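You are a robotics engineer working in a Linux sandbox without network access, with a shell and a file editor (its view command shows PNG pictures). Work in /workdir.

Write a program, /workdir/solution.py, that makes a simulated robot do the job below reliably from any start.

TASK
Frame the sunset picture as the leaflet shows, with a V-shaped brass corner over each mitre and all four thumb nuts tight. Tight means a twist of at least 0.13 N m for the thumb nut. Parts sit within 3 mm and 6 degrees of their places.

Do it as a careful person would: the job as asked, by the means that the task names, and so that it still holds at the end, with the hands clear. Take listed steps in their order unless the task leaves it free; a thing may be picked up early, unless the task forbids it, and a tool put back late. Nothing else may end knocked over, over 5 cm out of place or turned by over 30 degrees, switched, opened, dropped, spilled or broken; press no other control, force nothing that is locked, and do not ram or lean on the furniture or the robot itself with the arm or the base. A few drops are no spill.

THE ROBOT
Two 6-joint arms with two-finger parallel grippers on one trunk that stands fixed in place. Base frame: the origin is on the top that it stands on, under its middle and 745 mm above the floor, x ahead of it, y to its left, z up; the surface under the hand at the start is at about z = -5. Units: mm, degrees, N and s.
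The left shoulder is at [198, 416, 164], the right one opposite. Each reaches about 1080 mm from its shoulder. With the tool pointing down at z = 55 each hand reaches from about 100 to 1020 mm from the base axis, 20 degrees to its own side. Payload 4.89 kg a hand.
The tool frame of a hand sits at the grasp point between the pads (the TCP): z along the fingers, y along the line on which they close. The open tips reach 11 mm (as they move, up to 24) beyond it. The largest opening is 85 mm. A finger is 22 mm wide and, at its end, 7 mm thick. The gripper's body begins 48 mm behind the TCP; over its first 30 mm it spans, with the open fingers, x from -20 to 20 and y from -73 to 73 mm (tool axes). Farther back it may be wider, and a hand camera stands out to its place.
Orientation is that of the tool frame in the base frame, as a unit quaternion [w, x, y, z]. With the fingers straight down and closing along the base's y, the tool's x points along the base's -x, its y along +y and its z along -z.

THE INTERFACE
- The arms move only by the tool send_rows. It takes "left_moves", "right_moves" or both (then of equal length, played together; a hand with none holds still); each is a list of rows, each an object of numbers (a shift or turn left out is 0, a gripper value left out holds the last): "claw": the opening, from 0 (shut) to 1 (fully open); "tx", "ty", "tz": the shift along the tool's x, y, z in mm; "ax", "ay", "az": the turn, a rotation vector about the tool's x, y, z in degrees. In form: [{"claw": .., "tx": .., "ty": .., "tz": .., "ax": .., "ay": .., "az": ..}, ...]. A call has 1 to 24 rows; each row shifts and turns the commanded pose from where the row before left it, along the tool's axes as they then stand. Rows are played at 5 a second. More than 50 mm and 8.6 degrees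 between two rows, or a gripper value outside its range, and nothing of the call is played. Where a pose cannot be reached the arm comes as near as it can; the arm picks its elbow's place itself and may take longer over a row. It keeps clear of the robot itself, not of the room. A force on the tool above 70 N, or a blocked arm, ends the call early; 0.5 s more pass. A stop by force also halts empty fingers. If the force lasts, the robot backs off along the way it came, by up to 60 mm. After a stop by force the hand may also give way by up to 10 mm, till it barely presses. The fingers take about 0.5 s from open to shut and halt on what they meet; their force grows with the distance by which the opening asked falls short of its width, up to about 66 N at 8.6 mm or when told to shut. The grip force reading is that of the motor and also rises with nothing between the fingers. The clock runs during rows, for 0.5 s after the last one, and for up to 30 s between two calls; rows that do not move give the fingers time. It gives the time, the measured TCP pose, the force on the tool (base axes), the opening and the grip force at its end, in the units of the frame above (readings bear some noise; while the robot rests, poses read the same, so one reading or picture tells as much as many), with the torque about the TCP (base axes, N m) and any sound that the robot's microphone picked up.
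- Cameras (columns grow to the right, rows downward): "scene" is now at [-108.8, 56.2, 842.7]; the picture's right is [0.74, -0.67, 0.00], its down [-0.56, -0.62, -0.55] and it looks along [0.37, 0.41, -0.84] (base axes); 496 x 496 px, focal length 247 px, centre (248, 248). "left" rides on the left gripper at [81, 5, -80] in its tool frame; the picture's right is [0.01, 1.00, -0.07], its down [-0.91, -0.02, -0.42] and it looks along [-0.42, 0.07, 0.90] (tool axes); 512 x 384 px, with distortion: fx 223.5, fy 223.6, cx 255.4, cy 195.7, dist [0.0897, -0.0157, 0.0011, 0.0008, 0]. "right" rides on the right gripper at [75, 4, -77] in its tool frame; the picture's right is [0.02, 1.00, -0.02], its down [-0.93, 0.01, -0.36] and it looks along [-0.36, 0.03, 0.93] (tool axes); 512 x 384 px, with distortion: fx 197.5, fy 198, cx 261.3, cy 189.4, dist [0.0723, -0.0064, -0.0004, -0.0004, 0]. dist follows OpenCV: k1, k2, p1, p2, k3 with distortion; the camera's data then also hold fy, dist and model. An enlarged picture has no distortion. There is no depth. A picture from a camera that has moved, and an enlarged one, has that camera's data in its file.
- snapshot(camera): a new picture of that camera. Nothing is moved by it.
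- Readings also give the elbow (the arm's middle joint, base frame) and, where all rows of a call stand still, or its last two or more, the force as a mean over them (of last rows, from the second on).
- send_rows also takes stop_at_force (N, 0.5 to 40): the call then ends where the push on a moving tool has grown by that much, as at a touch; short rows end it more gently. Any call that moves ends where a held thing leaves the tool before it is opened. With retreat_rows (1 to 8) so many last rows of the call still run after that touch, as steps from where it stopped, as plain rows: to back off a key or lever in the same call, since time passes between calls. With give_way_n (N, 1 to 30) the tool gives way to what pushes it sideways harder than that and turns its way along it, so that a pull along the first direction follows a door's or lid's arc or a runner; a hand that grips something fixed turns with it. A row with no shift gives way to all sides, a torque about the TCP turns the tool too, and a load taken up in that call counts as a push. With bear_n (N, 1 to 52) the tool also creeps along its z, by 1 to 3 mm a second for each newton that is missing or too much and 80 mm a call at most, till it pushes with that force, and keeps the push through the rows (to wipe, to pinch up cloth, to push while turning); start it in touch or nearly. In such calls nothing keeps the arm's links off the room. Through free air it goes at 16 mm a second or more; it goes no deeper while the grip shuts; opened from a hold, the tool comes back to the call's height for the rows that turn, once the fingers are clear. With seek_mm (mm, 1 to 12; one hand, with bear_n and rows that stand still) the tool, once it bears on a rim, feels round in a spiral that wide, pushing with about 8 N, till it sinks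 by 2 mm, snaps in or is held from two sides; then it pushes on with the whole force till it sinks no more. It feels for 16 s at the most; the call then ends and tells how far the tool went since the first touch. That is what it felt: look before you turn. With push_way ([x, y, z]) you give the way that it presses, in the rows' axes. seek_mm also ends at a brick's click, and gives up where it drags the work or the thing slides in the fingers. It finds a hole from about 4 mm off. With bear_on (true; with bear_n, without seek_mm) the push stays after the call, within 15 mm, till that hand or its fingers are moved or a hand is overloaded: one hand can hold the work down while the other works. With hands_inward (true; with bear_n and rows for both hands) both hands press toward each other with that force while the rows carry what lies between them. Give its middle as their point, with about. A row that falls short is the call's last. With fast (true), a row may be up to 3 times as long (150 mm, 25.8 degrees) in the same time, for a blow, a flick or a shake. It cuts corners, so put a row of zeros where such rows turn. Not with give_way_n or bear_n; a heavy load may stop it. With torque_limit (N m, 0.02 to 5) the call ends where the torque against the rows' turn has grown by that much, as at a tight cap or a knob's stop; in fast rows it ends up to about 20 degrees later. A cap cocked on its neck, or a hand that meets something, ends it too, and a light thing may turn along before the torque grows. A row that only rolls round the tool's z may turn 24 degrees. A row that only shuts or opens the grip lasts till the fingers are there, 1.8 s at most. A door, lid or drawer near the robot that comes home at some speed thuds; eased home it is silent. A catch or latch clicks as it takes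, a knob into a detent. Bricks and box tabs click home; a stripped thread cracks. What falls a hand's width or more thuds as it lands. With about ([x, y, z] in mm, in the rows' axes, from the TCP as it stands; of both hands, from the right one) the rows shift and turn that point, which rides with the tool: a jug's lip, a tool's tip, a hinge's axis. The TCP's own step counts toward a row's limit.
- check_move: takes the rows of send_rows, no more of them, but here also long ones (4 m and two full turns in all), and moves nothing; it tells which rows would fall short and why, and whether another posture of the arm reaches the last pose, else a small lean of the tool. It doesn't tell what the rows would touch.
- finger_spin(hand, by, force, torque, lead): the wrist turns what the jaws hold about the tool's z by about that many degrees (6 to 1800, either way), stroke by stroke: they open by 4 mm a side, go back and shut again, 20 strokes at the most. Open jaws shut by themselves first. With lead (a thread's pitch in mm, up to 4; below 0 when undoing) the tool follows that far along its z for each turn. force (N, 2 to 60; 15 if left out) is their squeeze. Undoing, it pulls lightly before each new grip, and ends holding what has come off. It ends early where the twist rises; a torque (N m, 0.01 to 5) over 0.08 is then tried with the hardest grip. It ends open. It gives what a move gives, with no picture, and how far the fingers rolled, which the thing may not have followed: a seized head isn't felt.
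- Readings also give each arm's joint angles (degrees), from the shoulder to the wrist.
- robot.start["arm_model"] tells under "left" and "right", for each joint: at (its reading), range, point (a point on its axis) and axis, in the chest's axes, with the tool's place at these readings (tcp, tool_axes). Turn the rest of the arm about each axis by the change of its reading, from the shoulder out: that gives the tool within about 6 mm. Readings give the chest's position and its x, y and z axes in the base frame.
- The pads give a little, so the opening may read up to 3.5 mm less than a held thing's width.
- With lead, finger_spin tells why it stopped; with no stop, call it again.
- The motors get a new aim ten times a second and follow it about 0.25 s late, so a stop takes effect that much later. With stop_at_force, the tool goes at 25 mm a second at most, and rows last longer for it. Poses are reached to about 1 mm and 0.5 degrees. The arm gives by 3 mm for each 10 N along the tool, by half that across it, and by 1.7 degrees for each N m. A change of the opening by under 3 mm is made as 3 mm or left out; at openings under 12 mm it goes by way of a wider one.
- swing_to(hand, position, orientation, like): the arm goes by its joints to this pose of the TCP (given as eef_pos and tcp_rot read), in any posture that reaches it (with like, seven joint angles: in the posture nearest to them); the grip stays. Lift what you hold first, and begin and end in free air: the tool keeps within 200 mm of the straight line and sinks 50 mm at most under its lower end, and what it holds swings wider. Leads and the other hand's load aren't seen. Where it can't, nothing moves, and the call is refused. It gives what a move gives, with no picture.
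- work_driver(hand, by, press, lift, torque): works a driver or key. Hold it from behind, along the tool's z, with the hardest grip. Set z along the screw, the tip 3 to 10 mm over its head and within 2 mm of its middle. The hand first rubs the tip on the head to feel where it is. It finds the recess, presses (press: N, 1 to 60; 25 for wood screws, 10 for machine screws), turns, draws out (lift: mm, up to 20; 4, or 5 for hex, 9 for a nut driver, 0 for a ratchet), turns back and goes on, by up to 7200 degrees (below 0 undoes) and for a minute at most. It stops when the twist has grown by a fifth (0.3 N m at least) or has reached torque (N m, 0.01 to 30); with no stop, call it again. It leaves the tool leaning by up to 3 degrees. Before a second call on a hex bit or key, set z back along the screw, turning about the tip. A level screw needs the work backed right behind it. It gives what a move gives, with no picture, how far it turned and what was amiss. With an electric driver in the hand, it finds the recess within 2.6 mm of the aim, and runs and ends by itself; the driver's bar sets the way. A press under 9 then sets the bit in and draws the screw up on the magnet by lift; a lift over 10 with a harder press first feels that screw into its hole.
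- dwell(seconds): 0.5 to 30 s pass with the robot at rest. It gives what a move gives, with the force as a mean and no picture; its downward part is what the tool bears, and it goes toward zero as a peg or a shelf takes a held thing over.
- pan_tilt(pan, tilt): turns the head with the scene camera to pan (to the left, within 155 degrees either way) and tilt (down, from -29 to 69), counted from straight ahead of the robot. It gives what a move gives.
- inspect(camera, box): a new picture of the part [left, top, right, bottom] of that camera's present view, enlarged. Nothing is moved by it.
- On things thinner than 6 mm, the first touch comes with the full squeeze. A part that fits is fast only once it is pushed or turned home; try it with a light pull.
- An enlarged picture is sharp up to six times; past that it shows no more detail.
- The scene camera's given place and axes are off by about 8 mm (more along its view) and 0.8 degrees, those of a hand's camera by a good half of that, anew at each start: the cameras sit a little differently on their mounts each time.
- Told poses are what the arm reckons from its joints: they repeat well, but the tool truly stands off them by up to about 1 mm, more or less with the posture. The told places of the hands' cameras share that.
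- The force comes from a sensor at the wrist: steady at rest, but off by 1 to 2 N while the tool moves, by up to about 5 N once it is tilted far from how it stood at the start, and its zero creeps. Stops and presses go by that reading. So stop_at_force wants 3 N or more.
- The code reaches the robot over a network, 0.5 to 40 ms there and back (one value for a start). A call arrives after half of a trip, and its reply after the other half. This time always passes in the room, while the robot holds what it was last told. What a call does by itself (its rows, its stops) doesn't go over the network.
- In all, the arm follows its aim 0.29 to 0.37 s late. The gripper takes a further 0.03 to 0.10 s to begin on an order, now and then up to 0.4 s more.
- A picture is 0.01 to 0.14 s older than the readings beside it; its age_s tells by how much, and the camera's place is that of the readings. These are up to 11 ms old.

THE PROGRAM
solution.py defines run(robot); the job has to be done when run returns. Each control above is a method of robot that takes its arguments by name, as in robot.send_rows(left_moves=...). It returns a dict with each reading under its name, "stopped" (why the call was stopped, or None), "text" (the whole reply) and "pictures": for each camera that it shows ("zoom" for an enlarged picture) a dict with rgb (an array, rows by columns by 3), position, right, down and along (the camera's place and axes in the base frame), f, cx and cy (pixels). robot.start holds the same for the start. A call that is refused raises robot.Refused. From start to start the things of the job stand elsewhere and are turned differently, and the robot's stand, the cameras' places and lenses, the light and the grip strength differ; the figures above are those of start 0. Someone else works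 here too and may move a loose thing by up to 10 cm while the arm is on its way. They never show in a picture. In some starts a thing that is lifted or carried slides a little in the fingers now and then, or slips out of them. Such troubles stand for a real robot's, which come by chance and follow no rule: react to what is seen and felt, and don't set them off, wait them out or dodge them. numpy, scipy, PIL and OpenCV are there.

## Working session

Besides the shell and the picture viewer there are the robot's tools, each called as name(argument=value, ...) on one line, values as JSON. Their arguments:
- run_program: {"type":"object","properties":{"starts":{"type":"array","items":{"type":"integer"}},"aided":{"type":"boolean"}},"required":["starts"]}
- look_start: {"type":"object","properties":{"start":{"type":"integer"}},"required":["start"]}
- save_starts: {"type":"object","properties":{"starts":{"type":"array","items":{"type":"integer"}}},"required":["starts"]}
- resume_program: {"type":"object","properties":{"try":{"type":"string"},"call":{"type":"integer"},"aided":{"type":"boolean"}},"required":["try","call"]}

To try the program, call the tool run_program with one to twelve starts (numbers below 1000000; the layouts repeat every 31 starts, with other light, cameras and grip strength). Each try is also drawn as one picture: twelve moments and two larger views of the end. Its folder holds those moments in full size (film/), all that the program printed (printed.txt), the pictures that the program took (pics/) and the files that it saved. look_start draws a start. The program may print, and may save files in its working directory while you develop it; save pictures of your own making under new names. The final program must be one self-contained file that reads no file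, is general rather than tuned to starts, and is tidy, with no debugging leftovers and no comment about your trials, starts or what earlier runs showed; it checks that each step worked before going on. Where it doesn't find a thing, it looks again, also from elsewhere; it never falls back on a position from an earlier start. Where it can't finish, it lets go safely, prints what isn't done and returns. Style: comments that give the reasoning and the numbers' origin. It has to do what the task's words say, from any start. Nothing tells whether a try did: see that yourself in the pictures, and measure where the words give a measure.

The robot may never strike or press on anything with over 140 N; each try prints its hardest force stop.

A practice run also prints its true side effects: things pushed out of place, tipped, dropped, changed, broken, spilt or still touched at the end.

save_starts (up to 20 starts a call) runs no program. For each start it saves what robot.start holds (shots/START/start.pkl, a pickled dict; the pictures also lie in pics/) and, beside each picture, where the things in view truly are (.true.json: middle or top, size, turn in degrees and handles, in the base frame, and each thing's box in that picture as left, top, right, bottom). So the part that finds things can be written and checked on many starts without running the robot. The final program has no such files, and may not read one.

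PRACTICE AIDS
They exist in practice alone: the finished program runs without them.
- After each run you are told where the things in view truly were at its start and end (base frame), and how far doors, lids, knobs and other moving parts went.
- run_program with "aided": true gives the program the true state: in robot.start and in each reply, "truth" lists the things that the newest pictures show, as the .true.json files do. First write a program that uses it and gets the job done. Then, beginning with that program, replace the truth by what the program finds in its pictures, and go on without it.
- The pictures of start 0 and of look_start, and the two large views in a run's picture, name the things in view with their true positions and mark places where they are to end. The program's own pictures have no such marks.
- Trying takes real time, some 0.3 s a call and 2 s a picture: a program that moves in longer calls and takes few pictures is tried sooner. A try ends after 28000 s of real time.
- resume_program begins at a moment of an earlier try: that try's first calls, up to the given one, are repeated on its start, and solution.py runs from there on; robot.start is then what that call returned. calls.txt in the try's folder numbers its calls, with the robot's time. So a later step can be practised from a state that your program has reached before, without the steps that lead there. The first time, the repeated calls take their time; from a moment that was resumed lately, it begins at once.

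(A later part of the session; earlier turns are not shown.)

```bash
cd /workdir; cat src/a_head.py src/b_arm.py src/c_camera.py
```

```text
"""Frames the sunset picture as the leaflet shows it.

The leaflet's order: picture (face up), spacer, window mount and pane between the back panel's pins, the four rails
onto the pins, a brass corner over each mitre, a thumb nut on each stud.

Units are mm, degrees, N and N m. A pose is a 4 x 4 matrix in the base frame.
"""
import copy
import itertools

import cv2
import numpy as np
from scipy.ndimage import gaussian_filter1d, maximum_filter
from scipy.optimize import least_squares
from scipy.spatial.transform import Rotation


class Trouble(Exception):
    """A step did not work out; the text says how."""


# ---------------------------------------------------------------------------------------------------------------------
# Poses

def turn(axis, degrees):
    """The pose that turns about the x, y or z axis."""
    pose = np.eye(4)
    i, j = {'x': (1, 2), 'y': (2, 0), 'z': (0, 1)}[axis]
    c, s = np.cos(np.radians(degrees)), np.sin(np.radians(degrees))
    pose[i, i], pose[i, j], pose[j, i], pose[j, j] = c, -s, s, c
    return pose


def shift(x=0.0, y=0.0, z=0.0):
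    pose = np.eye(4)
    pose[:3, 3] = x, y, z
    return pose


def motion(six):
    """The pose of a shift (first three numbers) and a rotation vector in degrees (last three)."""
    pose = shift(*six[:3])
    pose[:3, :3] = cv2.Rodrigues(np.radians(np.asarray(six[3:], float)))[0]
    return pose


def six_of(pose):
    return np.r_[pose[:3, 3], np.degrees(Rotation.from_matrix(pose[:3, :3]).as_rotvec())]


def inverse(pose):
    back = np.eye(4)
    back[:3, :3] = pose[:3, :3].T
    back[:3, 3] = -back[:3, :3] @ pose[:3, 3]
    return back


def apply(pose, points):
    return np.asarray(points, float) @ pose[:3, :3].T + pose[:3, 3]


def yaw_of(pose):
    return np.degrees(np.arctan2(pose[1, 0], pose[0, 0]))


def tilt_of(pose):
    return np.degrees(np.arccos(min(1.0, abs(pose[2, 2]))))


def lying(x, y, z, yaw):
    return shift(x, y, z) @ turn('z', yaw)


def apart(a, b):
    """Distance and angle between two poses."""
    six = six_of(inverse(a) @ b)
    return np.linalg.norm(six[:3]), np.linalg.norm(six[3:])


def between(a, b, share):
    return a @ motion(share * six_of(inverse(a) @ b))


def unit(vector):
    return vector / np.maximum(np.linalg.norm(vector, axis=-1, keepdims=True), 1e-9)


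def box_corners(low, high):
    return np.array(list(itertools.product(*zip(low, high))), float)


DOWN = turn('y', 180)  # the tool pointing down, its camera on the -x side


# ---------------------------------------------------------------------------------------------------------------------
# The arms

LANDING = np.array([0.3, 0.3, 0.3, 0.1, 0.1, 0.1])  # the scatter of the pose read about the pose commanded


def tip_reach(opening):
    """How far the finger tips reach beyond the TCP: they swing on 57 mm links, from 11 mm (open) to 24 mm (shut)."""
    return np.sqrt(57.15 ** 2 - (opening / 2 - 4.9) ** 2) - 32.7


class Chain:
    """An arm's kinematics from robot.start['arm_model'], and its links as rows of spheres."""

    def __init__(self, model, chest):
        used = [i for i, axis in enumerate(model['axis']) if np.any(axis)]
        self.used = used
        self.at = np.array(model['at'])[used]
        self.range = np.array(model['range'])[used]
        self.points = apply(chest, model['point'])[used]
        self.axes = unit(np.array(model['axis'])[used] @ chest[:3, :3].T)
        u, _, vt = np.linalg.svd(np.array(model['tool_axes']).T)
        self.tool = shift(*model['tcp'])
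        self.tool[:3, :3] = u @ vt
        self.tool = chest @ self.tool
        self.base = self.points[0]
        # The joint housings and tubes, with radii as the scene camera shows them.
        base, shoulder, elbow, wrist1, wrist2, flange = self.points
        side = unit(shoulder - base)
        wrist3 = flange - 100 * self.tool[:3, 2]
        tubes = [(0, base - [0, 0, 100], base + [0, 0, 20], 66), (0, base, shoulder + 20 * side, 62),
                 (1, shoulder, elbow + 131 * side, 52), (2, elbow + 150 * side, elbow, 58), (2, elbow, wrist1, 42),
                 (3, wrist1 - 20 * side, wrist2, 42), (4, wrist2, wrist3, 42),
                 (5, wrist3 - 20 * self.tool[:3, 2], flange + 35 * self.tool[:3, 2], 42)]
        balls = [(link, a + share * (b - a), radius) for link, a, b, radius in tubes
                 for share in np.linspace(0, 1, 2 + int(np.linalg.norm(b - a) / radius))]
        # The knuckles (73 mm to either side) and the hand camera on its bracket.
        hand = [((0, y, z), 22) for y in (-50, -25, 0, 25, 50) for z in (-75, -50)]
        hand += [((x, y, z), 24) for x, z in ((55, -115), (84, -100)) for y in (-10, 15)]
        balls += [(5, apply(self.tool, point), radius) for point, radius in hand]
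        self.link, self.centres, self.radii = (np.array(column) for column in zip(*balls))

    def links(self, joints):
        poses, pose = [], np.eye(4)
        for point, axis, angle in zip(self.points, self.axes, np.radians(joints - self.at)):
            step = np.eye(4)
            step[:3, :3] = cv2.Rodrigues(axis * angle)[0]
            step[:3, 3] = point - step[:3, :3] @ point
            pose = pose @ step
            poses.append(pose)
        return np.array(poses)

    def forward(self, joints):
        return self.links(joints)[-1] @ self.tool

    def spheres(self, joints):
        poses = self.links(joints)[self.link]
        return np.einsum('nij,nj->ni', poses[:, :3, :3], self.centres) + poses[:, :3, 3]

    def follow(self, pose, joints):
        """The joint angles for a pose, by damped Newton steps from nearby ones; None where it is out of reach."""
        joints = np.array(joints, float)
        for _ in range(30):
            links = self.links(joints)
            tool = links[-1] @ self.tool
            error = np.r_[pose[:3, 3] - tool[:3, 3], 200 * cv2.Rodrigues(pose[:3, :3] @ tool[:3, :3].T)[0].ravel()]
            if np.linalg.norm(error) < 0.02:
                return joints
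            axes = np.einsum('nij,nj->ni', links[:, :3, :3], self.axes)
            points = np.einsum('nij,nj->ni', links[:, :3, :3], self.points) + links[:, :3, 3]
            jacobian = np.c_[np.cross(axes, tool[:3, 3] - points), 200 * axes].T
            step = np.degrees(np.linalg.solve(jacobian.T @ jacobian + 10 * np.eye(6), jacobian.T @ error))
            joints += step * min(1, 25 / np.abs(step).max())
        return None

    def solve(self, pose):
        """The joint angles for a pose with the elbow up and the wrist over the tool, or None."""
        joints = np.array([0, 0, 100, 100, 90, 0.0])
        wrist = pose[:3, 3] - 242 * pose[:3, 2] - self.base
        here = self.forward(joints)[:3, 3] - self.base
        swing = np.degrees(np.arctan2(wrist[1], wrist[0]) - np.arctan2(here[1], here[0]))
        joints[0] = (swing * self.axes[0, 2] + 180) % 360 - 180
        tool = self.forward(joints)
        way = np.sign(self.axes[5] @ self.tool[:3, 2])
        joints[5] = way * yaw_of(inverse(tool) @ pose)
        joints = self.follow(pose, joints)
        if joints is None:
            return None
        joints[5] = (joints[5] + 180) % 360 - 180
        return joints if self.slack(joints) > 0 else None

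    def slack(self, joints):
        """Degrees to the nearest joint limit, less a margin; a stretched elbow and a flat wrist count as limits."""
        limits = np.minimum(joints - self.range[:, 0], self.range[:, 1] - joints).min() - 4
        return min(limits, joints[2] - 25, 70 - abs(joints[4] - 90))


class Arm:
    """One arm: its last readings, the pose last commanded (rows count from that one) and what it holds."""

    def __init__(self, cell, name):
        start = cell.robot.start
        chest = shift(*start['chest position'])
        chest[:3, :3] = np.array(start['chest axes']).T
        self.cell, self.name = cell, name
        self.chain = Chain(start['arm_model'][name], chest)
        self.aim, self.doubt = self.pose, np.diag(LANDING ** 2)
        self.parking = self.joints
        self.load = np.zeros((0, 3))  # points on what the hand holds, in the tool frame
        self.mounts = []  # the camera's told pose on the tool, once for each picture
        self.camera_error = np.zeros(6)
        self.calibrated = False
        self.drop = 0.0  # how much lower the finger tips are than the camera's measure of heights says
        self.note_mount(start['pictures'][name])

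    def reading(self, what):
        return self.cell.readings[f'{self.name}_{what}']

    @property
    def pose(self):
        w, x, y, z = self.reading('tcp_rot')
        pose = shift(*self.reading('eef_pos'))
        pose[:3, :3] = Rotation.from_quat([x, y, z, w]).as_matrix()
        return pose

    @property
    def joints(self):
        return np.array(self.reading('joint angles'))[self.chain.used]

    @property
    def force(self):
        return np.array(self.reading('force'))

    @property
    def torque(self):
        return np.array(self.reading('wrist_torque'))

    @property
    def opening(self):
        return self.reading('opening')

    def note_mount(self, data):
        self.mounts.append(inverse(self.pose) @ told_pose(data))

    @property
    def mount(self):
        """The told pose of the camera on the tool. The mean evens out the rounding of the tool's quaternion."""
        first = self.mounts[0]
        return first @ motion(np.median([six_of(inverse(first) @ mount) for mount in self.mounts], axis=0))

    def rows(self, poses):
        """Rows from the commanded pose through these poses, and where they end. A step too long for a row is split.

        Rows are rounded to 0.1 mm and degrees, so each one takes up what the rounding of the last has left over."""
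        rows, here = [], self.aim
        for pose in poses:
            distance, angle = apart(here, pose)
            count, first = int(max(distance / 49, angle / 8.3)) + 1, here
            for i in range(1, count + 1):
                step = np.round(six_of(inverse(here) @ between(first, pose, i / count)), 1)
                rows.append(dict(zip(('tx', 'ty', 'tz', 'ax', 'ay', 'az'), step.tolist())))
                here = here @ motion(step)
        return rows, here

    def play(self, poses, opening=None, **options):
        """Moves through the poses, one row each. Returns why the move was stopped, or None."""
        rows, end = self.rows(poses)
        path = sum(abs(row[key]) for row in rows for key in ('tx', 'ty', 'tz'))
        if opening is not None:
            rows[0]['claw'] = float(np.clip(opening / 85, 0, 1))
        for i in range(0, len(rows), 24):
            stopped = self.cell.call('send_rows', **{f'{self.name}_moves': rows[i:i + 24]}, **options)['stopped']
            if stopped:
                self.reset_aim()
                return stopped
        back = inverse(end) @ self.aim
        self.aim = end
        # The commanded pose is never told, and 0.1 degrees of error in it grow to 1 mm over a long move. So a Kalman
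        # filter corrects it from each landing in free air.
        carry = np.kron(np.eye(2), back[:3, :3])
        carry[:3, 3:] = np.radians(np.cross(back[:3, 3], back[:3, :3].T).T)
        self.doubt = carry @ self.doubt @ carry.T + np.diag(LANDING ** 2) / 25
        error = six_of(inverse(self.aim) @ self.pose)
        if path > 2 and not options:
            gain = self.doubt @ np.linalg.inv(self.doubt + np.diag(LANDING ** 2))
            self.aim, self.doubt = self.aim @ motion(gain @ error), self.doubt - gain @ self.doubt
        return None

    def reset_aim(self):
        """After a stop the robot counts from where the tool stands."""
        self.aim, self.doubt = self.pose, np.diag(LANDING ** 2)

    def line(self, goal, step=30.0, **options):
        """Moves straight to the goal in rows of this many mm."""
        distance, angle = apart(self.aim, goal)
        count = int(max(distance / step, angle / min(8, step))) + 1
        return self.play([between(self.aim, goal, (i + 1) / count) for i in range(count)], **options)

    def rise(self, height, step=20.0, **options):
        return self.line(shift(z=height) @ self.aim, step, **options)

    def rest(self, rows=2, **options):
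        """Stands still; the force read after that is a mean, and steady."""
        return self.play([self.aim] * rows, **options)

    def grip(self, opening):
        self.play([self.aim], opening=opening)

    def settle(self, goal, tolerance=0.4):
        """Goes to a pose in free air. The joints stick within 0.5 mm, so a poor landing is made anew from aside."""
        self.line(goal)
        for attempt in range(4):
            error = six_of(inverse(goal) @ self.pose)
            log('   settle', error, six_of(inverse(goal) @ self.aim)[:3])
            if np.hypot(*error[:2]) < tolerance + 0.1 * attempt:
                break
            self.play([goal @ shift(2, 2 - 4 * (attempt % 2), -2), goal, goal])

    def lower(self, goal, force=4.0, step=4.0):
        """Moves straight to the goal unless something is touched. Returns by how many mm the tool stayed short."""
        way = unit(goal[:3, 3] - self.aim[:3, 3])
        if not self.line(goal, step, stop_at_force=force):
            return 0.0
        return max(0.01, way @ (goal[:3, 3] - self.pose[:3, 3]))

# ---------------------------------------------------------------------------------------------------------------------
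# Pictures

def told_pose(data):
    u, _, vt = np.linalg.svd(np.array([data['right'], data['down'], data['along']], float).T)
    pose = shift(*data['position'])
    pose[:3, :3] = u @ vt
    return pose


class Picture:
    """A picture with its camera. `hidden` lists convex bodies (corner points, base frame) that stand in the way."""

    def __init__(self, data, error=np.zeros(6), hidden=()):
        self.rgb = np.asarray(data['rgb'], np.float32)
        self.told = told_pose(data)
        self.pose = self.told @ motion(error)
        self.focal = np.array([data['f'], data.get('fy', data['f'])])
        self.centre = np.array([data['cx'], data['cy']]) - 0.5  # the told centre counts from the pixels' corners
        self.distortion = np.array(data.get('dist', np.zeros(5)), float)
        self.size = np.array(self.rgb.shape[1::-1])
        self.hidden = list(hidden)

    @property
    def place(self):
        return self.pose[:3, 3]

    def project(self, points, pose=None):
        """Pixel places and depths of points. What lies behind or far beside the camera lands outside the picture."""
        local = apply(inverse(self.pose if pose is None else pose), points)
        depth = local[..., 2]
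        x, y = local[..., 0] / np.maximum(depth, 1e-3), local[..., 1] / np.maximum(depth, 1e-3)
        r2 = np.minimum(x * x + y * y, 3.0)  # the lens formula folds back far outside the picture
        k1, k2, p1, p2, k3 = self.distortion
        gain = 1 + r2 * (k1 + r2 * (k2 + r2 * k3))
        xy = np.stack([x * gain + 2 * p1 * np.clip(x * y, -3, 3) + p2 * (r2 + 2 * np.minimum(x * x, 3)),
                       y * gain + 2 * p2 * np.clip(x * y, -3, 3) + p1 * (r2 + 2 * np.minimum(y * y, 3))], -1)
        return np.clip(xy * self.focal + self.centre, -2e4, 2e4), depth

    def colours(self, pixels, image=None):
        pixels = pixels.astype(np.float32)
        return cv2.remap(self.rgb if image is None else image, pixels[..., 0], pixels[..., 1], cv2.INTER_LINEAR,
                         borderMode=cv2.BORDER_REPLICATE)

    def open_view(self, more=(), margin=3):
        """A mask of the pixels that no known body covers."""
        mask = np.ones(self.rgb.shape[:2], np.uint8)
        for body in [*self.hidden, *more]:
            pairs = np.array(list(itertools.combinations(body, 2)))
            points = (pairs[:, :1] + np.linspace(0, 1, 7)[:, None] * (pairs[:, 1:] - pairs[:, :1])).reshape(-1, 3)
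            pixels, depth = self.project(points)
            if (depth > 5).sum() > 2:
                cv2.fillConvexPoly(mask, cv2.convexHull(np.round(pixels[depth > 5]).astype(np.int32)), 0)
        return cv2.erode(mask, np.ones((2 * margin + 1,) * 2, np.uint8), borderValue=0)


def gripper_bodies(tool, opening):
    """The fingers and their links as boxes, a little larger than they show in the hand's own pictures."""
    half, tip = opening / 2, tip_reach(opening)
    bodies = [box_corners((-40, -45, -140), (40, 45, -62))]
    for side in (-1, 1):
        bodies.append(box_corners((-12.5, side * (half - 1), tip - 42), (12.5, side * (half + 15), tip + 1)))
        bodies.append(np.r_[box_corners((-21, side * (half - 1), tip - 52), (21, side * (half + 34), tip - 32)),
                            box_corners((-21, side * 5, -80), (21, side * 76, -62))])
    return [apply(tool, body) for body in bodies]


# ---------------------------------------------------------------------------------------------------------------------
# Fitting a part's outline to the edges in pictures

class Outline:
    """Points on a part's edges, each with the edge's direction, the way out of the face, and the wall below it."""

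    def __init__(self, points=(), along=(), outward=(), wall=None):
        self.points, self.along, self.outward = (np.reshape(a, (-1, 3)).astype(float) for a in (points, along, outward))
        self.wall = np.zeros_like(self.points) + (0 if wall is None else wall)

    def columns(self):
        return self.points, self.along, self.outward, self.wall

    def __add__(self, other):
        return Outline(*(np.r_[a, b] for a, b in zip(self.columns(), other.columns())))

    def __getitem__(self, which):
        return Outline(*(column[which] for column in self.columns()))

    def moved(self, pose):
        return Outline(apply(pose, self.points), *(column @ pose[:3, :3].T for column in self.columns()[1:]))

    def solid(self):
        """With the walls' lower edges too: where a wall shows, that edge is the one against the background."""
        walled = self[self.wall.any(1)]
        return self + Outline(walled.points + walled.wall, walled.along, walled.outward, -walled.wall)

    def scaled(self, scale, swell=0.0):
        return Outline(self.points * scale + swell * self.outward, self.along, self.outward, self.wall * scale)


def polygon(corners, z=0.0, wall=0.0, spacing=3.0):
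    """The outline of a face that lies to the left of the way round these corners; they are left out themselves."""
    outline = Outline()
    for a, b in zip(corners, [*corners[1:], corners[0]]):
        a, b = np.r_[a, z], np.r_[b, z]
        length, along = np.linalg.norm(b - a), unit(b - a)
        steps = np.linspace(2, length - 2, max(6, int(length / spacing)))[:, None]
        outline += Outline(a + steps * along, [along] * len(steps), [[along[1], -along[0], 0]] * len(steps), [0, 0, -wall])
    return outline


def rectangle(a, b):
    return [(-a, -b), (a, -b), (a, b), (-a, b)]


def circle(x, y, z, radius, hole=False, count=16, wall=0.0):
    angles = np.arange(count) * 2 * np.pi / count
    radial = np.c_[np.cos(angles), np.sin(angles), np.zeros(count)]
    return Outline([x, y, z] + radius * radial, np.cross([0, 0, 1], radial), -radial if hole else radial, [0, 0, -wall])


def find_edges(picture, outline, reach, mask):
    """Looks across the outline, `reach` mm to either side, for the first clear change from the face's own colour.

    Returns which points are in view, which of them found an edge, the edges' pixel places and their normals."""
    pixels, depth = picture.project(outline.points)
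    along = unit(picture.project(outline.points + 0.3 * outline.along)[0] - pixels)
    normal = along[:, ::-1] * [1, -1]
    normal *= np.sign(np.sum(normal * (picture.project(outline.points + 0.3 * outline.outward)[0] - pixels), 1))[:, None]
    span = np.clip(reach * picture.focal[0] / np.maximum(depth, 20), 2, 40)
    # Where the wall below an edge shows, its two borders blur into one or are taken for each other: leave those out.
    wall = np.sum(normal * (picture.project(outline.points + outline.wall)[0] - pixels), 1)
    seen = (depth > 20) & (wall < 0.7)
    for side in (-1, 0, 1):
        at = np.clip(np.round(pixels + side * (np.minimum(span, 6) + 1)[:, None] * normal), 0, picture.size - 1).astype(int)
        seen &= mask[at[:, 1], at[:, 0]] > 0
    found = np.zeros(len(pixels), bool)
    if not seen.any():
        return seen, found, pixels, normal
    widest = np.ceil(span[seen].max()) + 3
    steps = np.arange(-widest, widest + 0.1, 0.5)
    limit = span[seen, None]
    across = pixels[seen, None] + np.clip(steps, -limit - 3, limit + 3)[..., None] * normal[seen, None]
    profile = sum(picture.colours(across + k * along[seen, None]) for k in (-1.5, -0.5, 0.5, 1.5)) / 4
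    profile = gaussian_filter1d(profile, 1.5, axis=1)
    slope = 2 * np.linalg.norm(np.gradient(profile, axis=1), axis=2)
    # A peak of the slope counts for less the more the colour has already changed 3 pixels before it.
    strayed = np.maximum.accumulate(np.linalg.norm(profile - profile[:, :1], axis=2), axis=1)
    strayed = np.pad(strayed, ((0, 0), (6, 0)))[:, :-6]
    score = slope * np.exp(-strayed / 25) * (slope == maximum_filter(slope, (1, 3))) * (np.abs(steps) <= limit)
    best, each = np.clip(score.argmax(1), 1, len(steps) - 2), np.arange(len(score))
    before, peak, after = (slope[each, best + k] for k in (-1, 0, 1))
    fraction = np.clip(0.5 * (before - after) / np.minimum(before - 2 * peak + after, -1e-6), -1, 1)
    found[seen] = score[each, best] > 2.5  # grey levels a pixel; the grain stays below that
    pixels[seen] += (steps[best] + 0.5 * fraction)[:, None] * normal[seen]
    return seen, found, pixels, normal


def fit_edges(pictures, outline_at, start, spread, reaches, camera_at=None, hidden=()):
    """Finds the numbers for which outline_at(numbers) lies on the pictures' edges.

    `spread` says how far each number is expected to be from `start`. The search narrows through `reaches` (mm).
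    Returns the numbers, the share of the points in view that lie on an edge, and how many are in view."""
    start, spread = np.array(start, float), np.array(spread, float)
    numbers, masks = start.copy(), [picture.open_view(hidden) for picture in pictures]

    def misses(numbers):
        points, result = outline_at(numbers).points, []
        for picture, (_, found, pixels, normal) in zip(pictures, edges):
            at, depth = picture.project(points[found], camera_at and camera_at(picture, numbers))
            result.append(np.sum((at - pixels[found]) * normal[found], 1) * depth / picture.focal[0])
        return np.concatenate(result)

    for reach in reaches:
        if camera_at:
            for picture in pictures:
                picture.pose = camera_at(picture, numbers)
        edges = [find_edges(picture, outline_at(numbers), reach, mask) for picture, mask in zip(pictures, masks)]
        # Neighbouring points err together, so a picture counts as 25 measurements however many points it has.
        weight = min(1, 25 * len(pictures) / (1 + sum(found.sum() for _, found, *_ in edges)))

        def residuals(numbers):
            miss = misses(numbers) * 5 / reach
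            return np.r_[np.sign(miss) * np.sqrt(weight * np.log1p(miss * miss)), (numbers - start) / spread]

        numbers = least_squares(residuals, numbers, x_scale=spread, max_nfev=12).x
    in_view = sum(int(seen.sum()) for seen, *_ in edges)
    return numbers, np.sum(np.abs(misses(numbers)) < 0.7) / max(in_view, 1), in_view


def fit_pose(pictures, outline, pose, spread, reaches=(4, 2, 1), frame=None, hidden=()):
    """Refines a part's pose by shifts and turns in `frame` (its own, if none is given), each within about `spread`.

    Blur makes bright parts look a little larger and dark ones smaller; a seventh number takes that up."""
    frame = pose if frame is None else frame
    within = inverse(frame) @ pose

    def outline_at(numbers):
        return outline.scaled(1, numbers[6]).moved(frame @ motion(numbers[:6]) @ within)

    numbers, share, count = fit_edges(pictures, outline_at, np.zeros(7), [*spread, 0.05], reaches, hidden=hidden)
    return frame @ motion(numbers[:6]) @ within, share, count
```

```bash
cd /workdir; cat src/d_parts.py src/e_cell.py
```

```text
# ---------------------------------------------------------------------------------------------------------------------
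# The parts. Sizes were measured from calibrated close-ups, for a 200 x 150 picture; a kit is these times one scale.

PANEL = (119.0, 94.0, 13.0)  # half length, half width, thickness
SHEET = (100.0, 75.0)  # half length and half width of picture, spacer, mount and pane; the pins leave 0.5 mm round them
THICKNESS = {'picture': 3.0, 'spacer': 5.0, 'mount': 3.0, 'pane': 3.0}
LEVEL = {'picture': 0.0, 'spacer': 3.0, 'mount': 8.0, 'pane': 11.0}  # of each sheet's underside over the panel
PRINT = (83.0, 58.0)  # the sunset, inside the picture's white margin
RACK_HALF, RACK_HEIGHT, SLOT_GAP = 50.0, 26.0, 45.0  # the rack in which picture and pane stand
BAR = {'spacer': 12.0, 'mount': 24.0}  # from the outer edge to the window
STUD = (103.0, 78.0, 35.5)  # place and height of a threaded stud; a pin stands 32 mm from it along either side
PIN_GAP, PIN_HEIGHT = 32.0, 27.0  # the pins taper from 5 to 2 mm at the top, so they catch what is within 1.7 mm
RAIL_HALF = {'long rail': 118.5, 'short rail': 93.5}
RAIL_OUT, RAIL_IN, RAIL_HEIGHT, RAIL_LIP = 16.0, 10.0, 22.0, 8.0  # the holes' line to the outer and the inner edge
LEG_HALF, LEG_END, BRASS = 8.75, 43.75, 4.0  # a corner's leg: half its width, knee hole to its end, thickness
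NUT_RADIUS, NUT_HEIGHT = 9.5, 13.5
REST_HEIGHT = {'spacer': 11.0, 'mount': 11.0, 'corner': 12.0, 'picture': 6.0, 'pane': 6.0}  # what they lie or stand on


def shape_of(kind):
    """A part's outline and the boxes (low and high corner) that hold it, in its own frame.

    That frame lies in the underside: in the middle for the sheets and a nut, between the holes of a rail (y outward),
    in the knee hole of a corner (legs along -x and -y). The panel's lies in its top."""
    if kind == 'panel':
        a, b, thickness = PANEL
        studs = [((x - 3, y - 3, 0), (x + 3, y + 3, STUD[2])) for x, y in rectangle(*STUD[:2])]
        pins = [((x - 3, y - 3, 0), (x + 3, y + 3, PIN_HEIGHT))
                for x, y in rectangle(STUD[0] - PIN_GAP, STUD[1]) + rectangle(STUD[0], STUD[1] - PIN_GAP)]
        return polygon(rectangle(a, b), 0, thickness), [((-a, -b, -thickness), (a, b, 0)), *studs, *pins]
    if kind in THICKNESS:
        (a, b), top = SHEET, THICKNESS[kind]
        outline = polygon(rectangle(a, b), top, top)
        if kind == 'picture':
            outline += polygon(rectangle(*PRINT)[::-1], top)
        if kind not in BAR:
            return outline, [((-a, -b, 0), (a, b, top))]
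        c, d = a - BAR[kind], b - BAR[kind]
        return (outline + polygon(rectangle(c, d)[::-1], top, top),
                [((-a, -b, 0), (a, -d, top)), ((-a, d, 0), (a, b, top)),
                 ((-a, -b, 0), (-c, b, top)), ((c, -b, 0), (a, b, top))])
    if kind in RAIL_HALF:
        half, inner = RAIL_HALF[kind], RAIL_HALF[kind] - RAIL_OUT - RAIL_IN
        corners = [(half, RAIL_OUT), (-half, RAIL_OUT), (-inner, -RAIL_IN), (inner, -RAIL_IN)]
        outline = polygon(corners, RAIL_HEIGHT, RAIL_LIP, 2.0)
        notch = half + 0.5 - RAIL_OUT  # where the stud passes through the mitre
        outline = outline[np.hypot(np.abs(outline.points[:, 0]) - notch, outline.points[:, 1]) > 5]
        for side in (-1, 1):
            outline += circle(side * (notch - PIN_GAP), 0, RAIL_HEIGHT, 2.7, hole=True)
        return outline, [((-inner - 6, -RAIL_IN, 0), (inner + 6, RAIL_OUT, RAIL_HEIGHT)),
                         ((-half, 3, 0), (half, RAIL_OUT, RAIL_HEIGHT))]
    if kind == 'corner':
        w, e = LEG_HALF, LEG_END
        outline = polygon([(w, w), (-e, w), (-e, -w), (-w, -w), (-w, -e), (w, -e)], BRASS, BRASS, 1.5)
        for x, y in ((0, 0), (-PIN_GAP, 0), (0, -PIN_GAP)):
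            outline += circle(x, y, BRASS, 3.25, hole=True)
        return outline, [((-e, -w, 0), (w, w, BRASS)), ((-w, -e, 0), (w, w, BRASS))]
    r = NUT_RADIUS
    return circle(0, 0, NUT_HEIGHT, r, count=40, wall=NUT_HEIGHT), [((-r, -r, 0), (r, r, NUT_HEIGHT))]


class Part:
    def __init__(self, kind, pose, scale):
        self.kind, self.pose, self.scale = kind, pose, scale
        self.seat = None  # its pose on the panel, once it is there
        self.nominal, self.nominal_boxes = shape_of(kind)

    @property
    def outline(self):
        return self.nominal.scaled(self.scale)

    @property
    def boxes(self):
        return np.array(self.nominal_boxes, float) * self.scale

    def bodies(self, pose=None):
        return [apply(self.pose if pose is None else pose, box_corners(*box)) for box in self.boxes]

    def hull(self):
        """Points all over the part, in its own frame, no more than 40 mm apart."""
        grids = [[np.linspace(a, b, 2 + int((b - a) / 40)) for a, b in zip(*box)] for box in self.boxes]
        return np.concatenate([np.array(list(itertools.product(*grid))) for grid in grids])

    def distance(self, points):
        local = apply(inverse(self.pose), points)
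        return np.min([box_distance(local, *box) for box in self.boxes], axis=0)


def box_distance(points, low, high):
    beyond = np.maximum(low - points, points - high)
    return np.linalg.norm(np.maximum(beyond, 0), axis=-1) + np.minimum(beyond.max(-1), 0)


def finger_points(opening):
    """Points on the fingers and their links in the tool frame: 22 mm wide, 7 mm thick at the end, then spreading."""
    profile = [(0, 0), (7, 0), (9, 10), (12, 22), (16, 36), (28, 48), (38, 62)]
    return np.array([(x, side * (opening / 2 + out), tip_reach(opening) - up)
                     for x in (-11, -4, 4, 11) for side in (-1, 1) for out, up in profile])


# ---------------------------------------------------------------------------------------------------------------------
# The cell: what is known of the room, and moves through it

POLE = [((0, 0, z), 55) for z in (0, 40)] + [((-0.17 * z, 0, z), 40) for z in range(80, 880, 40)]  # the head's stand
CARRY = 68.0  # over the table; clears the finished frame, which is 53 mm high


class Cell:
    def __init__(self, robot):
        self.robot = robot
        self.readings = dict(robot.start)
        self.left, self.right = Arm(self, 'left'), Arm(self, 'right')
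        self.table = -5.0  # as told, until it is measured
        self.scale = 1.0
        self.parts = []
        self.panel = None
        self.leaflet = None  # the pose of the middle of its foot, x toward the wall
        self.part = None  # the one that is being handled

    def call(self, name, **arguments):
        reply = getattr(self.robot, name)(**arguments)
        self.readings.update(reply)
        return reply

    def other(self, arm):
        return self.right if arm is self.left else self.left

    def loose(self, *kinds):
        return [part for part in self.parts if part.seat is None and (not kinds or part.kind in kinds)]

    def seated(self, *kinds):
        return [part for part in self.parts if part.seat is not None and (not kinds or part.kind in kinds)]

    # Pictures

    def look(self, arm, at=None, picture=None):
        """A picture from a hand; with `at` (points) an enlarged one of where they lie in an earlier picture."""
        if at is None:
            data = self.call('snapshot', camera=arm.name)['pictures'][arm.name]
            arm.note_mount(data)
        else:
            pixels = np.clip(picture.project(np.reshape(at, (-1, 3)))[0], 0, picture.size - 1)
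            low, high = pixels.min(0), pixels.max(0)
            half = np.clip(((high - low + 16) / picture.size).max(), 1 / 6, 1) * picture.size / 2  # sharp up to 6 times
            middle = np.clip((low + high) / 2, half, picture.size - half)
            box = np.r_[middle - half, middle + half].astype(int).tolist()
            data = self.call('inspect', camera=arm.name, box=box)['pictures']['zoom']
        return Picture(data, arm.camera_error, gripper_bodies(arm.pose, arm.opening))

    # Clearance

    def room_distance(self, points):
        """How far points are from the leaflet, the wall behind it, the head's stand and the sheets in the rack."""
        distance = np.min([np.linalg.norm(points - centre, axis=1) - radius for centre, radius in POLE], axis=0)
        if self.leaflet is not None:
            # The leaflet is up to 440 mm wide and leans back 200 mm over 280 of height, with the wall just behind.
            x, y, z = apply(inverse(self.leaflet), points).T
            wedge = np.maximum.reduce([0.57 * z - 0.82 * x, np.abs(y) - 235, z - 285])
            distance = np.minimum.reduce([distance, wedge, 185 - x])
        for part in self.loose('picture', 'pane'):
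            if part is not self.part:
                distance = np.minimum(distance, part.distance(points))
        return distance

    def clearance(self, arm, joints, load=None, parked=False):
        """The least room that the arm, and what it holds, has to the room and to the other arm (once it is parked)."""
        centres, radii, link = arm.chain.spheres(joints), arm.chain.radii, arm.chain.link
        other = self.other(arm)
        theirs = other.chain.spheres(other.parking if parked else other.joints)
        gaps = [np.min(self.room_distance(centres[link > 0]) - radii[link > 0]),
                np.min(self.room_distance(centres[link == 0]) - radii[link == 0]) + 10,  # these radii are generous
                np.min(np.linalg.norm(centres[:, None] - theirs, axis=2) - radii[:, None] - other.chain.radii) - 15,
                np.min((centres[:, 2] - radii)[(link > 0) & (link < 5)]) - self.table - 55]
        load = np.r_[arm.load if load is None else load, [[0, 0, 15]]]
        points = apply(arm.chain.forward(joints), load)
        own = link < 3
        gaps.append(np.min(np.linalg.norm(centres[link == 5, None] - centres[link < 2], axis=2)
                           - radii[link == 5, None] - radii[link < 2]))
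        gaps.append(np.min(np.linalg.norm(points[:, None] - np.r_[centres[own], theirs], axis=2)
                           - np.r_[radii[own], other.chain.radii]))
        gaps.append(np.min(self.room_distance(points)) + 10)
        return min(gaps)

    def ease(self, arm, pose, load=None):
        """How comfortable a pose is: its clearance in mm or its slack in degrees, whichever is less; 30 is plenty."""
        joints = arm.chain.solve(pose)
        return -99.0 if joints is None else min(self.clearance(arm, joints, load, True), 3 * arm.chain.slack(joints), 30)

    # Ways

    def lowest(self, arm, pose):
        return apply(pose, np.r_[arm.load, [[0, 0, 24]]])[:, 2].min()

    def way(self, arm, goal, height, straight):
        """Joint angles along a way: up to `height` (of the lowest point carried), across, and down to the goal."""
        chain = arm.chain
        ends = [shift(z=max(0, self.table + height - self.lowest(arm, pose))) @ pose for pose in (arm.aim, goal)]
        path = [chain.follow(arm.aim, arm.joints)]

        def extend(a, b):
            count = int(max(apart(a, b)[0] / 40, apart(a, b)[1] / 8)) + 1
            for i in range(count if apart(a, b)[0] + apart(a, b)[1] > 0.5 else 0):
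                if path[-1] is not None:
                    path.append(chain.follow(between(a, b, (i + 1) / count), path[-1]))

        extend(arm.aim, ends[0])
        if straight:
            extend(*ends)
        else:
            first, last = path[-1], chain.solve(ends[1])
            if first is None or last is None:
                return None
            poses = [chain.forward(first + share * (last - first)) for share in np.linspace(0, 1, 9)]
            length, angle = np.sum([apart(a, b) for a, b in zip(poses, poses[1:])], axis=0)
            count = int(max(length / 42, angle / 7.8)) + 1
            for share in np.arange(1, count + 1) / count:
                joints = first + share * (last - first)
                pose = chain.forward(joints)  # the joints' way may sag: keep it up
                path.append(chain.follow(shift(z=max(0, self.table + height - self.lowest(arm, pose))) @ pose, joints))
        extend(ends[1], goal)
        return None if any(joints is None or chain.slack(joints) < -3 for joints in path[1:]) else path

    def travel(self, arm, goal, opening=None):
        """Takes the lowest way to the goal that keeps 20 mm clear of everything, or as clear as its ends are."""
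        joints = arm.chain.solve(goal)
        if joints is None:
            raise Trouble(f'the {arm.name} arm does not reach {goal[:3, 3].round()}')
        wanted = min(20, self.clearance(arm, arm.joints) - 2, self.clearance(arm, joints) - 2)
        ways = []
        for height, straight in itertools.product((CARRY, 130, 200, 300), (True, False)):
            path = self.way(arm, goal, height, straight)
            if path is None:
                continue
            if len(path) == 1:
                path.append(joints)
            gap = min(self.clearance(arm, joints) for joints in path[1:])
            if gap > min(wanted, 3):
                ways.append((gap, [arm.chain.forward(joints) for joints in path[1:-1]] + [goal]))
                if gap >= wanted:
                    break
        if not ways:
            raise Trouble(f'the {arm.name} arm finds no clear way to {goal[:3, 3].round()}')
        poses = max(ways, key=lambda way: way[0])[1]
        if len(arm.load):  # start and stop gently with a part in the hand
            poses = [between(arm.aim, poses[0], 0.3), *poses[:-1], between(([arm.aim] + poses)[-2], goal, 0.7), goal]
        stopped = arm.play(poses, opening)
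        distance, angle = apart(arm.pose, goal)
        if stopped or distance > 6 or angle > 3:
            arm.reset_aim()
            raise Trouble(f'the {arm.name} arm stopped {distance:.0f} mm short of {goal[:3, 3].round()}: {stopped}')

    def choose_parking(self):
        """Each arm waits drawn in and high up, turned away from the other as far as the wall lets it."""
        for arm, side in ((self.left, 1), (self.right, -1)):
            poses = [lying(*arm.chain.base[:2], 430, side * azimuth) @ shift(x=330) @ DOWN for azimuth in range(30, -75, -15)]
            postures = [arm.chain.solve(pose) for pose in poses]
            arm.parking = max(postures, key=lambda joints: min(80, np.min(self.room_distance(arm.chain.spheres(joints)) - arm.chain.radii)))

    def park(self, arm):
        if np.abs(arm.joints - arm.parking).max() > 3:
            self.travel(arm, arm.chain.forward(arm.parking), opening=85)

    def view_pose(self, arm, point, distance, yaw, lean=0.0):
        """The tool pose from which a point shows at this distance, 15 degrees over the picture's middle: the fingers
        take up the picture's lower part."""
        tool = turn('z', yaw) @ turn('y', lean) @ DOWN
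        sight = apply(tool @ arm.mount, distance * np.array([0, -0.26, 0.97]))
        return shift(*(point - sight)) @ tool

    def heading(self, arm, point):
        """The yaw at which the hand's camera is on the side of the arm's own base."""
        return np.degrees(np.arctan2(*(point - arm.chain.base)[1::-1]))
```

```bash
cd /workdir; cat src/f_calib.py src/g_sheets.py
```

```text
# ---------------------------------------------------------------------------------------------------------------------
# Measuring the panel, and the hand cameras against it

def frame_outline(cell):
    """The edges that show where the panel is, in its frame: its own, and those of the rails that cover them."""
    outline = cell.panel.outline
    for rail in cell.seated(*RAIL_HALF):
        local = apply(inverse(rail.seat), outline.points)
        outline = outline[local[:, 1] < -RAIL_IN * cell.scale - 8]
    for rail in cell.seated(*RAIL_HALF):
        edges = rail.outline
        outline += edges[(np.abs(edges.outward[:, 1]) > 0.99) & (edges.wall[:, 2] < 0)].moved(rail.seat)
    return outline


def set_panel(cell, pose):
    cell.panel.pose = pose
    for part in cell.seated():
        part.pose = pose @ part.seat


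def calibrate(cell, arm):
    """Finds how the hand's camera truly sits, together with the panel's pose and the kit's scale.

    Turned views fix the camera's place across the tool, leaning ones its place along it, and near and far ones the
    scale. Then a touch on the panel ties the finger tips' height to the camera's."""
    centre = cell.panel.pose[:3, 3]
    heading = cell.heading(arm, centre)
    wishes = [(0, 0, 400, 0), (0, 22, 230, 0), (70, 0, 260, 60), (100, 22, 280, 0), (0, -18, 290, -70), (-80, 12, 260, 0)]
    pictures = []
    for yaw, lean, distance, aside in wishes:
        point = centre + apply(turn('z', heading + yaw), [0, aside, 0])
        poses = [cell.view_pose(arm, point, distance + up, heading + yaw + more, lean * part)
                 for part, up, more in itertools.product((1, 0.5, 0), (0, 60), (0, -25, 25))]
        pose = next((pose for pose in poses if cell.ease(arm, pose) > 15), None)
        if pose is not None:
            cell.travel(arm, pose, opening=85)
            arm.rest(1)
            pictures.append(cell.look(arm))
    first = not (cell.left.calibrated or cell.right.calibrated)
    nominal, guess = frame_outline(cell).scaled(1 / cell.scale), cell.panel.pose

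    def outline_at(numbers):
        return nominal.scaled(numbers[10], numbers[11]).moved(guess @ lying(*numbers[6:10]))

    numbers, share, _ = fit_edges(
        pictures, outline_at, [*arm.camera_error, 0, 0, 0, 0, cell.scale, 0],
        [5, 5, 5, 0.5, 0.5, 0.5, 8, 8, 6, 3, 0.03 if first else 1e-4, 0.05], (12, 7, 4, 2, 1.2, 1),
        camera_at=lambda picture, numbers: picture.told @ motion(numbers[:6]))
    log('calibration', arm.name, len(pictures), numbers, share)
    if len(pictures) < 4 or share < 0.75:
        raise Trouble(f'the {arm.name} camera could not be measured against the panel')
    arm.camera_error, arm.calibrated = numbers[:6], True
    cell.scale = numbers[10]
    for part in [cell.panel, *cell.parts]:
        part.scale = cell.scale
    set_panel(cell, guess @ lying(*numbers[6:10]))
    cell.table = cell.panel.pose[2, 3] - PANEL[2] * cell.scale
    if not cell.seated():
        arm.drop = -feel_height(cell, arm, (0, 0), 0.0)
        log('drop', arm.drop)


def feel_height(cell, arm, place, expected, above=10.0):
    """Touches the frame at a place (panel frame) with shut fingers; returns the height there less the expected one."""
    point = apply(cell.panel.pose, [*place, expected])
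    tool = lying(*point, cell.heading(arm, point)) @ shift(z=tip_reach(0)) @ DOWN
    cell.travel(arm, shift(z=above) @ tool, opening=0)
    arm.rest(1)
    arm.lower(shift(z=-6) @ tool, force=3, step=2)
    height = arm.pose[2, 3] - tool[2, 3]
    arm.rise(20)
    return height

# ---------------------------------------------------------------------------------------------------------------------
# Picture and pane. They stand upright and can only be held by their top edge, but the gripper is too thick to lay them
# flat. So the foot is set down against the far pins, and the sheet is let down leaning on the lower finger.

LEAN = 55.0  # degrees from the level; the wrist then stays well over the table
BITE = 18.0  # of the fingers over the top edge
OVERHANG = 58.0  # of the sheet's end toward the camera, which stands 75 to 81 out and so sees the foot's corner


def edge_grip(part, end, overhang=OVERHANG):
    """The tool's pose on a sheet's top (+y) edge, near its +x or -x end."""
    a, b = np.array(SHEET) * part.scale
    thickness = THICKNESS[part.kind] * part.scale
    return (shift(end * (a - overhang), b - BITE + tip_reach(thickness), thickness / 2)
            @ turn('x', 90) @ turn('z', 90 - 90 * end))


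def leaning(part, seat, angle, gap):
    """A sheet's pose when it is tipped up about its -y edge, that edge being `gap` short of its place."""
    b = SHEET[1] * part.scale
    return seat @ shift(y=gap - b) @ turn('x', angle) @ shift(y=b)


def foot_corner(picture, tool, part):
    """How far from the tool's axis the held sheet's foot ends, or None if that doesn't show.

    The camera sees the sheet edge-on, as a wedge whose tip is this corner; the background there has to be plain."""
    depth = tip_reach(3) - BITE + 2 * SHEET[1] * part.scale
    xs, ys = OVERHANG + np.arange(-26, 22, 0.25), np.arange(-3, 3.1, 0.25)
    grid = np.stack([*np.meshgrid(xs, ys), np.full((len(ys), len(xs)), depth)], -1)
    strips = cv2.blur(picture.colours(picture.project(apply(tool, grid))[0]), (1, 9))[4:-4]
    slope = 4 * np.linalg.norm(gaussian_filter1d(strips, 2, axis=1, order=1), axis=2).max(0)  # grey levels a mm
    peaks = np.flatnonzero((slope == maximum_filter(slope, 9)) & (slope > max(8, 0.4 * slope.max())))
    log('peaks', xs[peaks], slope[peaks], np.median(slope))
    return xs[peaks[-1]] if len(peaks) else None


def let_down(arm, part, seat):
    """Opens the fingers and lowers the leaning sheet on the lower one, which then draws out from under it."""
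    length, thickness = 2 * SHEET[1] * part.scale, THICKNESS[part.kind] * part.scale
    opening = 38.0  # the upper finger then clears the sheet when it lies flat
    way, normal = (np.array([0, np.cos(np.radians(angle)), np.sin(np.radians(angle))]) for angle in (LEAN, LEAN + 90))

    def tool_at(angle, gap, bite):
        edge = apply(leaning(part, np.eye(4), angle, gap), [0, length / 2, 0])
        place = edge + (tip_reach(opening) - bite) * way + opening / 2 * normal
        pose = inverse(seat) @ start
        pose[1:3, 3] = place[1:]
        return seat @ pose

    start = arm.aim
    arm.play([start] * 3, opening)
    first = LEAN - np.degrees((opening - thickness) / 2 / length)
    # The foot slides on to the far pins as the sheet comes down; the near edge passes the pins' tips at 10 degrees.
    arm.play([tool_at(angle, thickness * np.sin(np.radians(angle)), np.interp(angle, (7, 20, first), (6, 12, BITE - 2)))
              for angle in np.r_[np.linspace(first, 16, 9)[1:], 13, 11, 9, 7]])
    log('leaning', arm.force)
    short = arm.lower(tool_at(2, 0, 5), force=3, step=3)
    log('tip short', short, 'tip height', apply(inverse(seat) @ arm.pose, finger_points(opening))[:, 2].min())
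    out = shift(*seat[:3, 1])[:3, 3]
    arm.play([shift(*(k * out + [0, 0, 1])) @ arm.aim for k in (0, 2, 4, 6, 8, 10)])
    arm.line(arm.aim @ shift(z=-50))


def lay_sheet(cell, arm, part):
    s = cell.scale
    flips = [np.eye(4)] + [shift(z=THICKNESS['pane'] * s) @ turn('y', 180)] * (part.kind == 'pane')
    plans = []
    for flip, end, yaw in itertools.product(flips, (1, -1), (0, 180)):
        grip, seat = edge_grip(part, end), lying(0, 0, LEVEL[part.kind] * s, yaw)
        place = cell.panel.pose @ seat
        poses = [part.pose @ flip @ grip, *(leaning(part, place, angle, 3) @ grip for angle in (90, LEAN))]
        poses.append(shift(*(apply(place, [0, SHEET[1] * s, 0]) - apply(poses[-1], [0, 0, 24]))) @ poses[-1])
        eases = [cell.ease(arm, pose) for pose in poses]
        log(end, yaw, np.round(eases))
        plans.append((min(eases) + 0.01 * np.mean(eases), flip, end, seat))
    ease, flip, end, seat = max(plans, key=lambda plan: plan[0])
    if ease < 0:
        raise Trouble(f'the {part.kind} cannot be brought to the panel')
    part.pose = part.pose @ flip
    grip = edge_grip(part, end)
    tool = part.pose @ grip
    cell.travel(arm, shift(z=BITE + 25) @ tool, opening=30)
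    arm.lower(tool, force=5, step=5)
    arm.grip(0)
    log('opening', arm.opening, arm.force)
    arm.rise(35, 8)
    arm.load = apply(inverse(grip), part.hull())
    log('opening', arm.opening, arm.force)

    gap = 12 * s + 1.5 * s
    upright = leaning(part, cell.panel.pose @ seat, 90, gap) @ grip
    cell.travel(arm, shift(z=45) @ upright @ shift(x=-35))
    arm.rest(1)
    picture = cell.look(arm)
    corner = apply(arm.pose @ inverse(grip), [end * SHEET[0] * s, -SHEET[1] * s, 0])
    zoom = cell.look(arm, corner + box_corners((-25, -25, 0), (25, 25, 0)), picture)
    overhang = foot_corner(zoom, arm.pose, part)
    pose, share, count = fit_pose([picture], frame_outline(cell), cell.panel.pose, (3, 3, 1e-3, 1e-3, 1e-3, 1.5))
    log('panel', six_of(inverse(cell.panel.pose) @ pose), share, count)
    set_panel(cell, pose)
    grip = edge_grip(part, end, overhang)
    place = cell.panel.pose @ seat
    gap = THICKNESS[part.kind] * s * np.sin(np.radians(LEAN)) + 1
    goal = leaning(part, place, LEAN, gap) @ grip
    arm.play([shift(z=45) @ leaning(part, place, angle, gap + 25) @ grip for angle in np.linspace(90, LEAN, 7)[1:]])
    arm.settle(goal @ shift(z=-45))
    arm.line(goal @ shift(z=-10), 10)
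    short = arm.lower(goal @ shift(z=4), force=3, step=2)
    log('foot short', short - 4, six_of(inverse(goal) @ arm.pose))
    arm.load = np.zeros((0, 3))
    let_down(arm, part, place)
    part.seat, part.pose = seat, place
```

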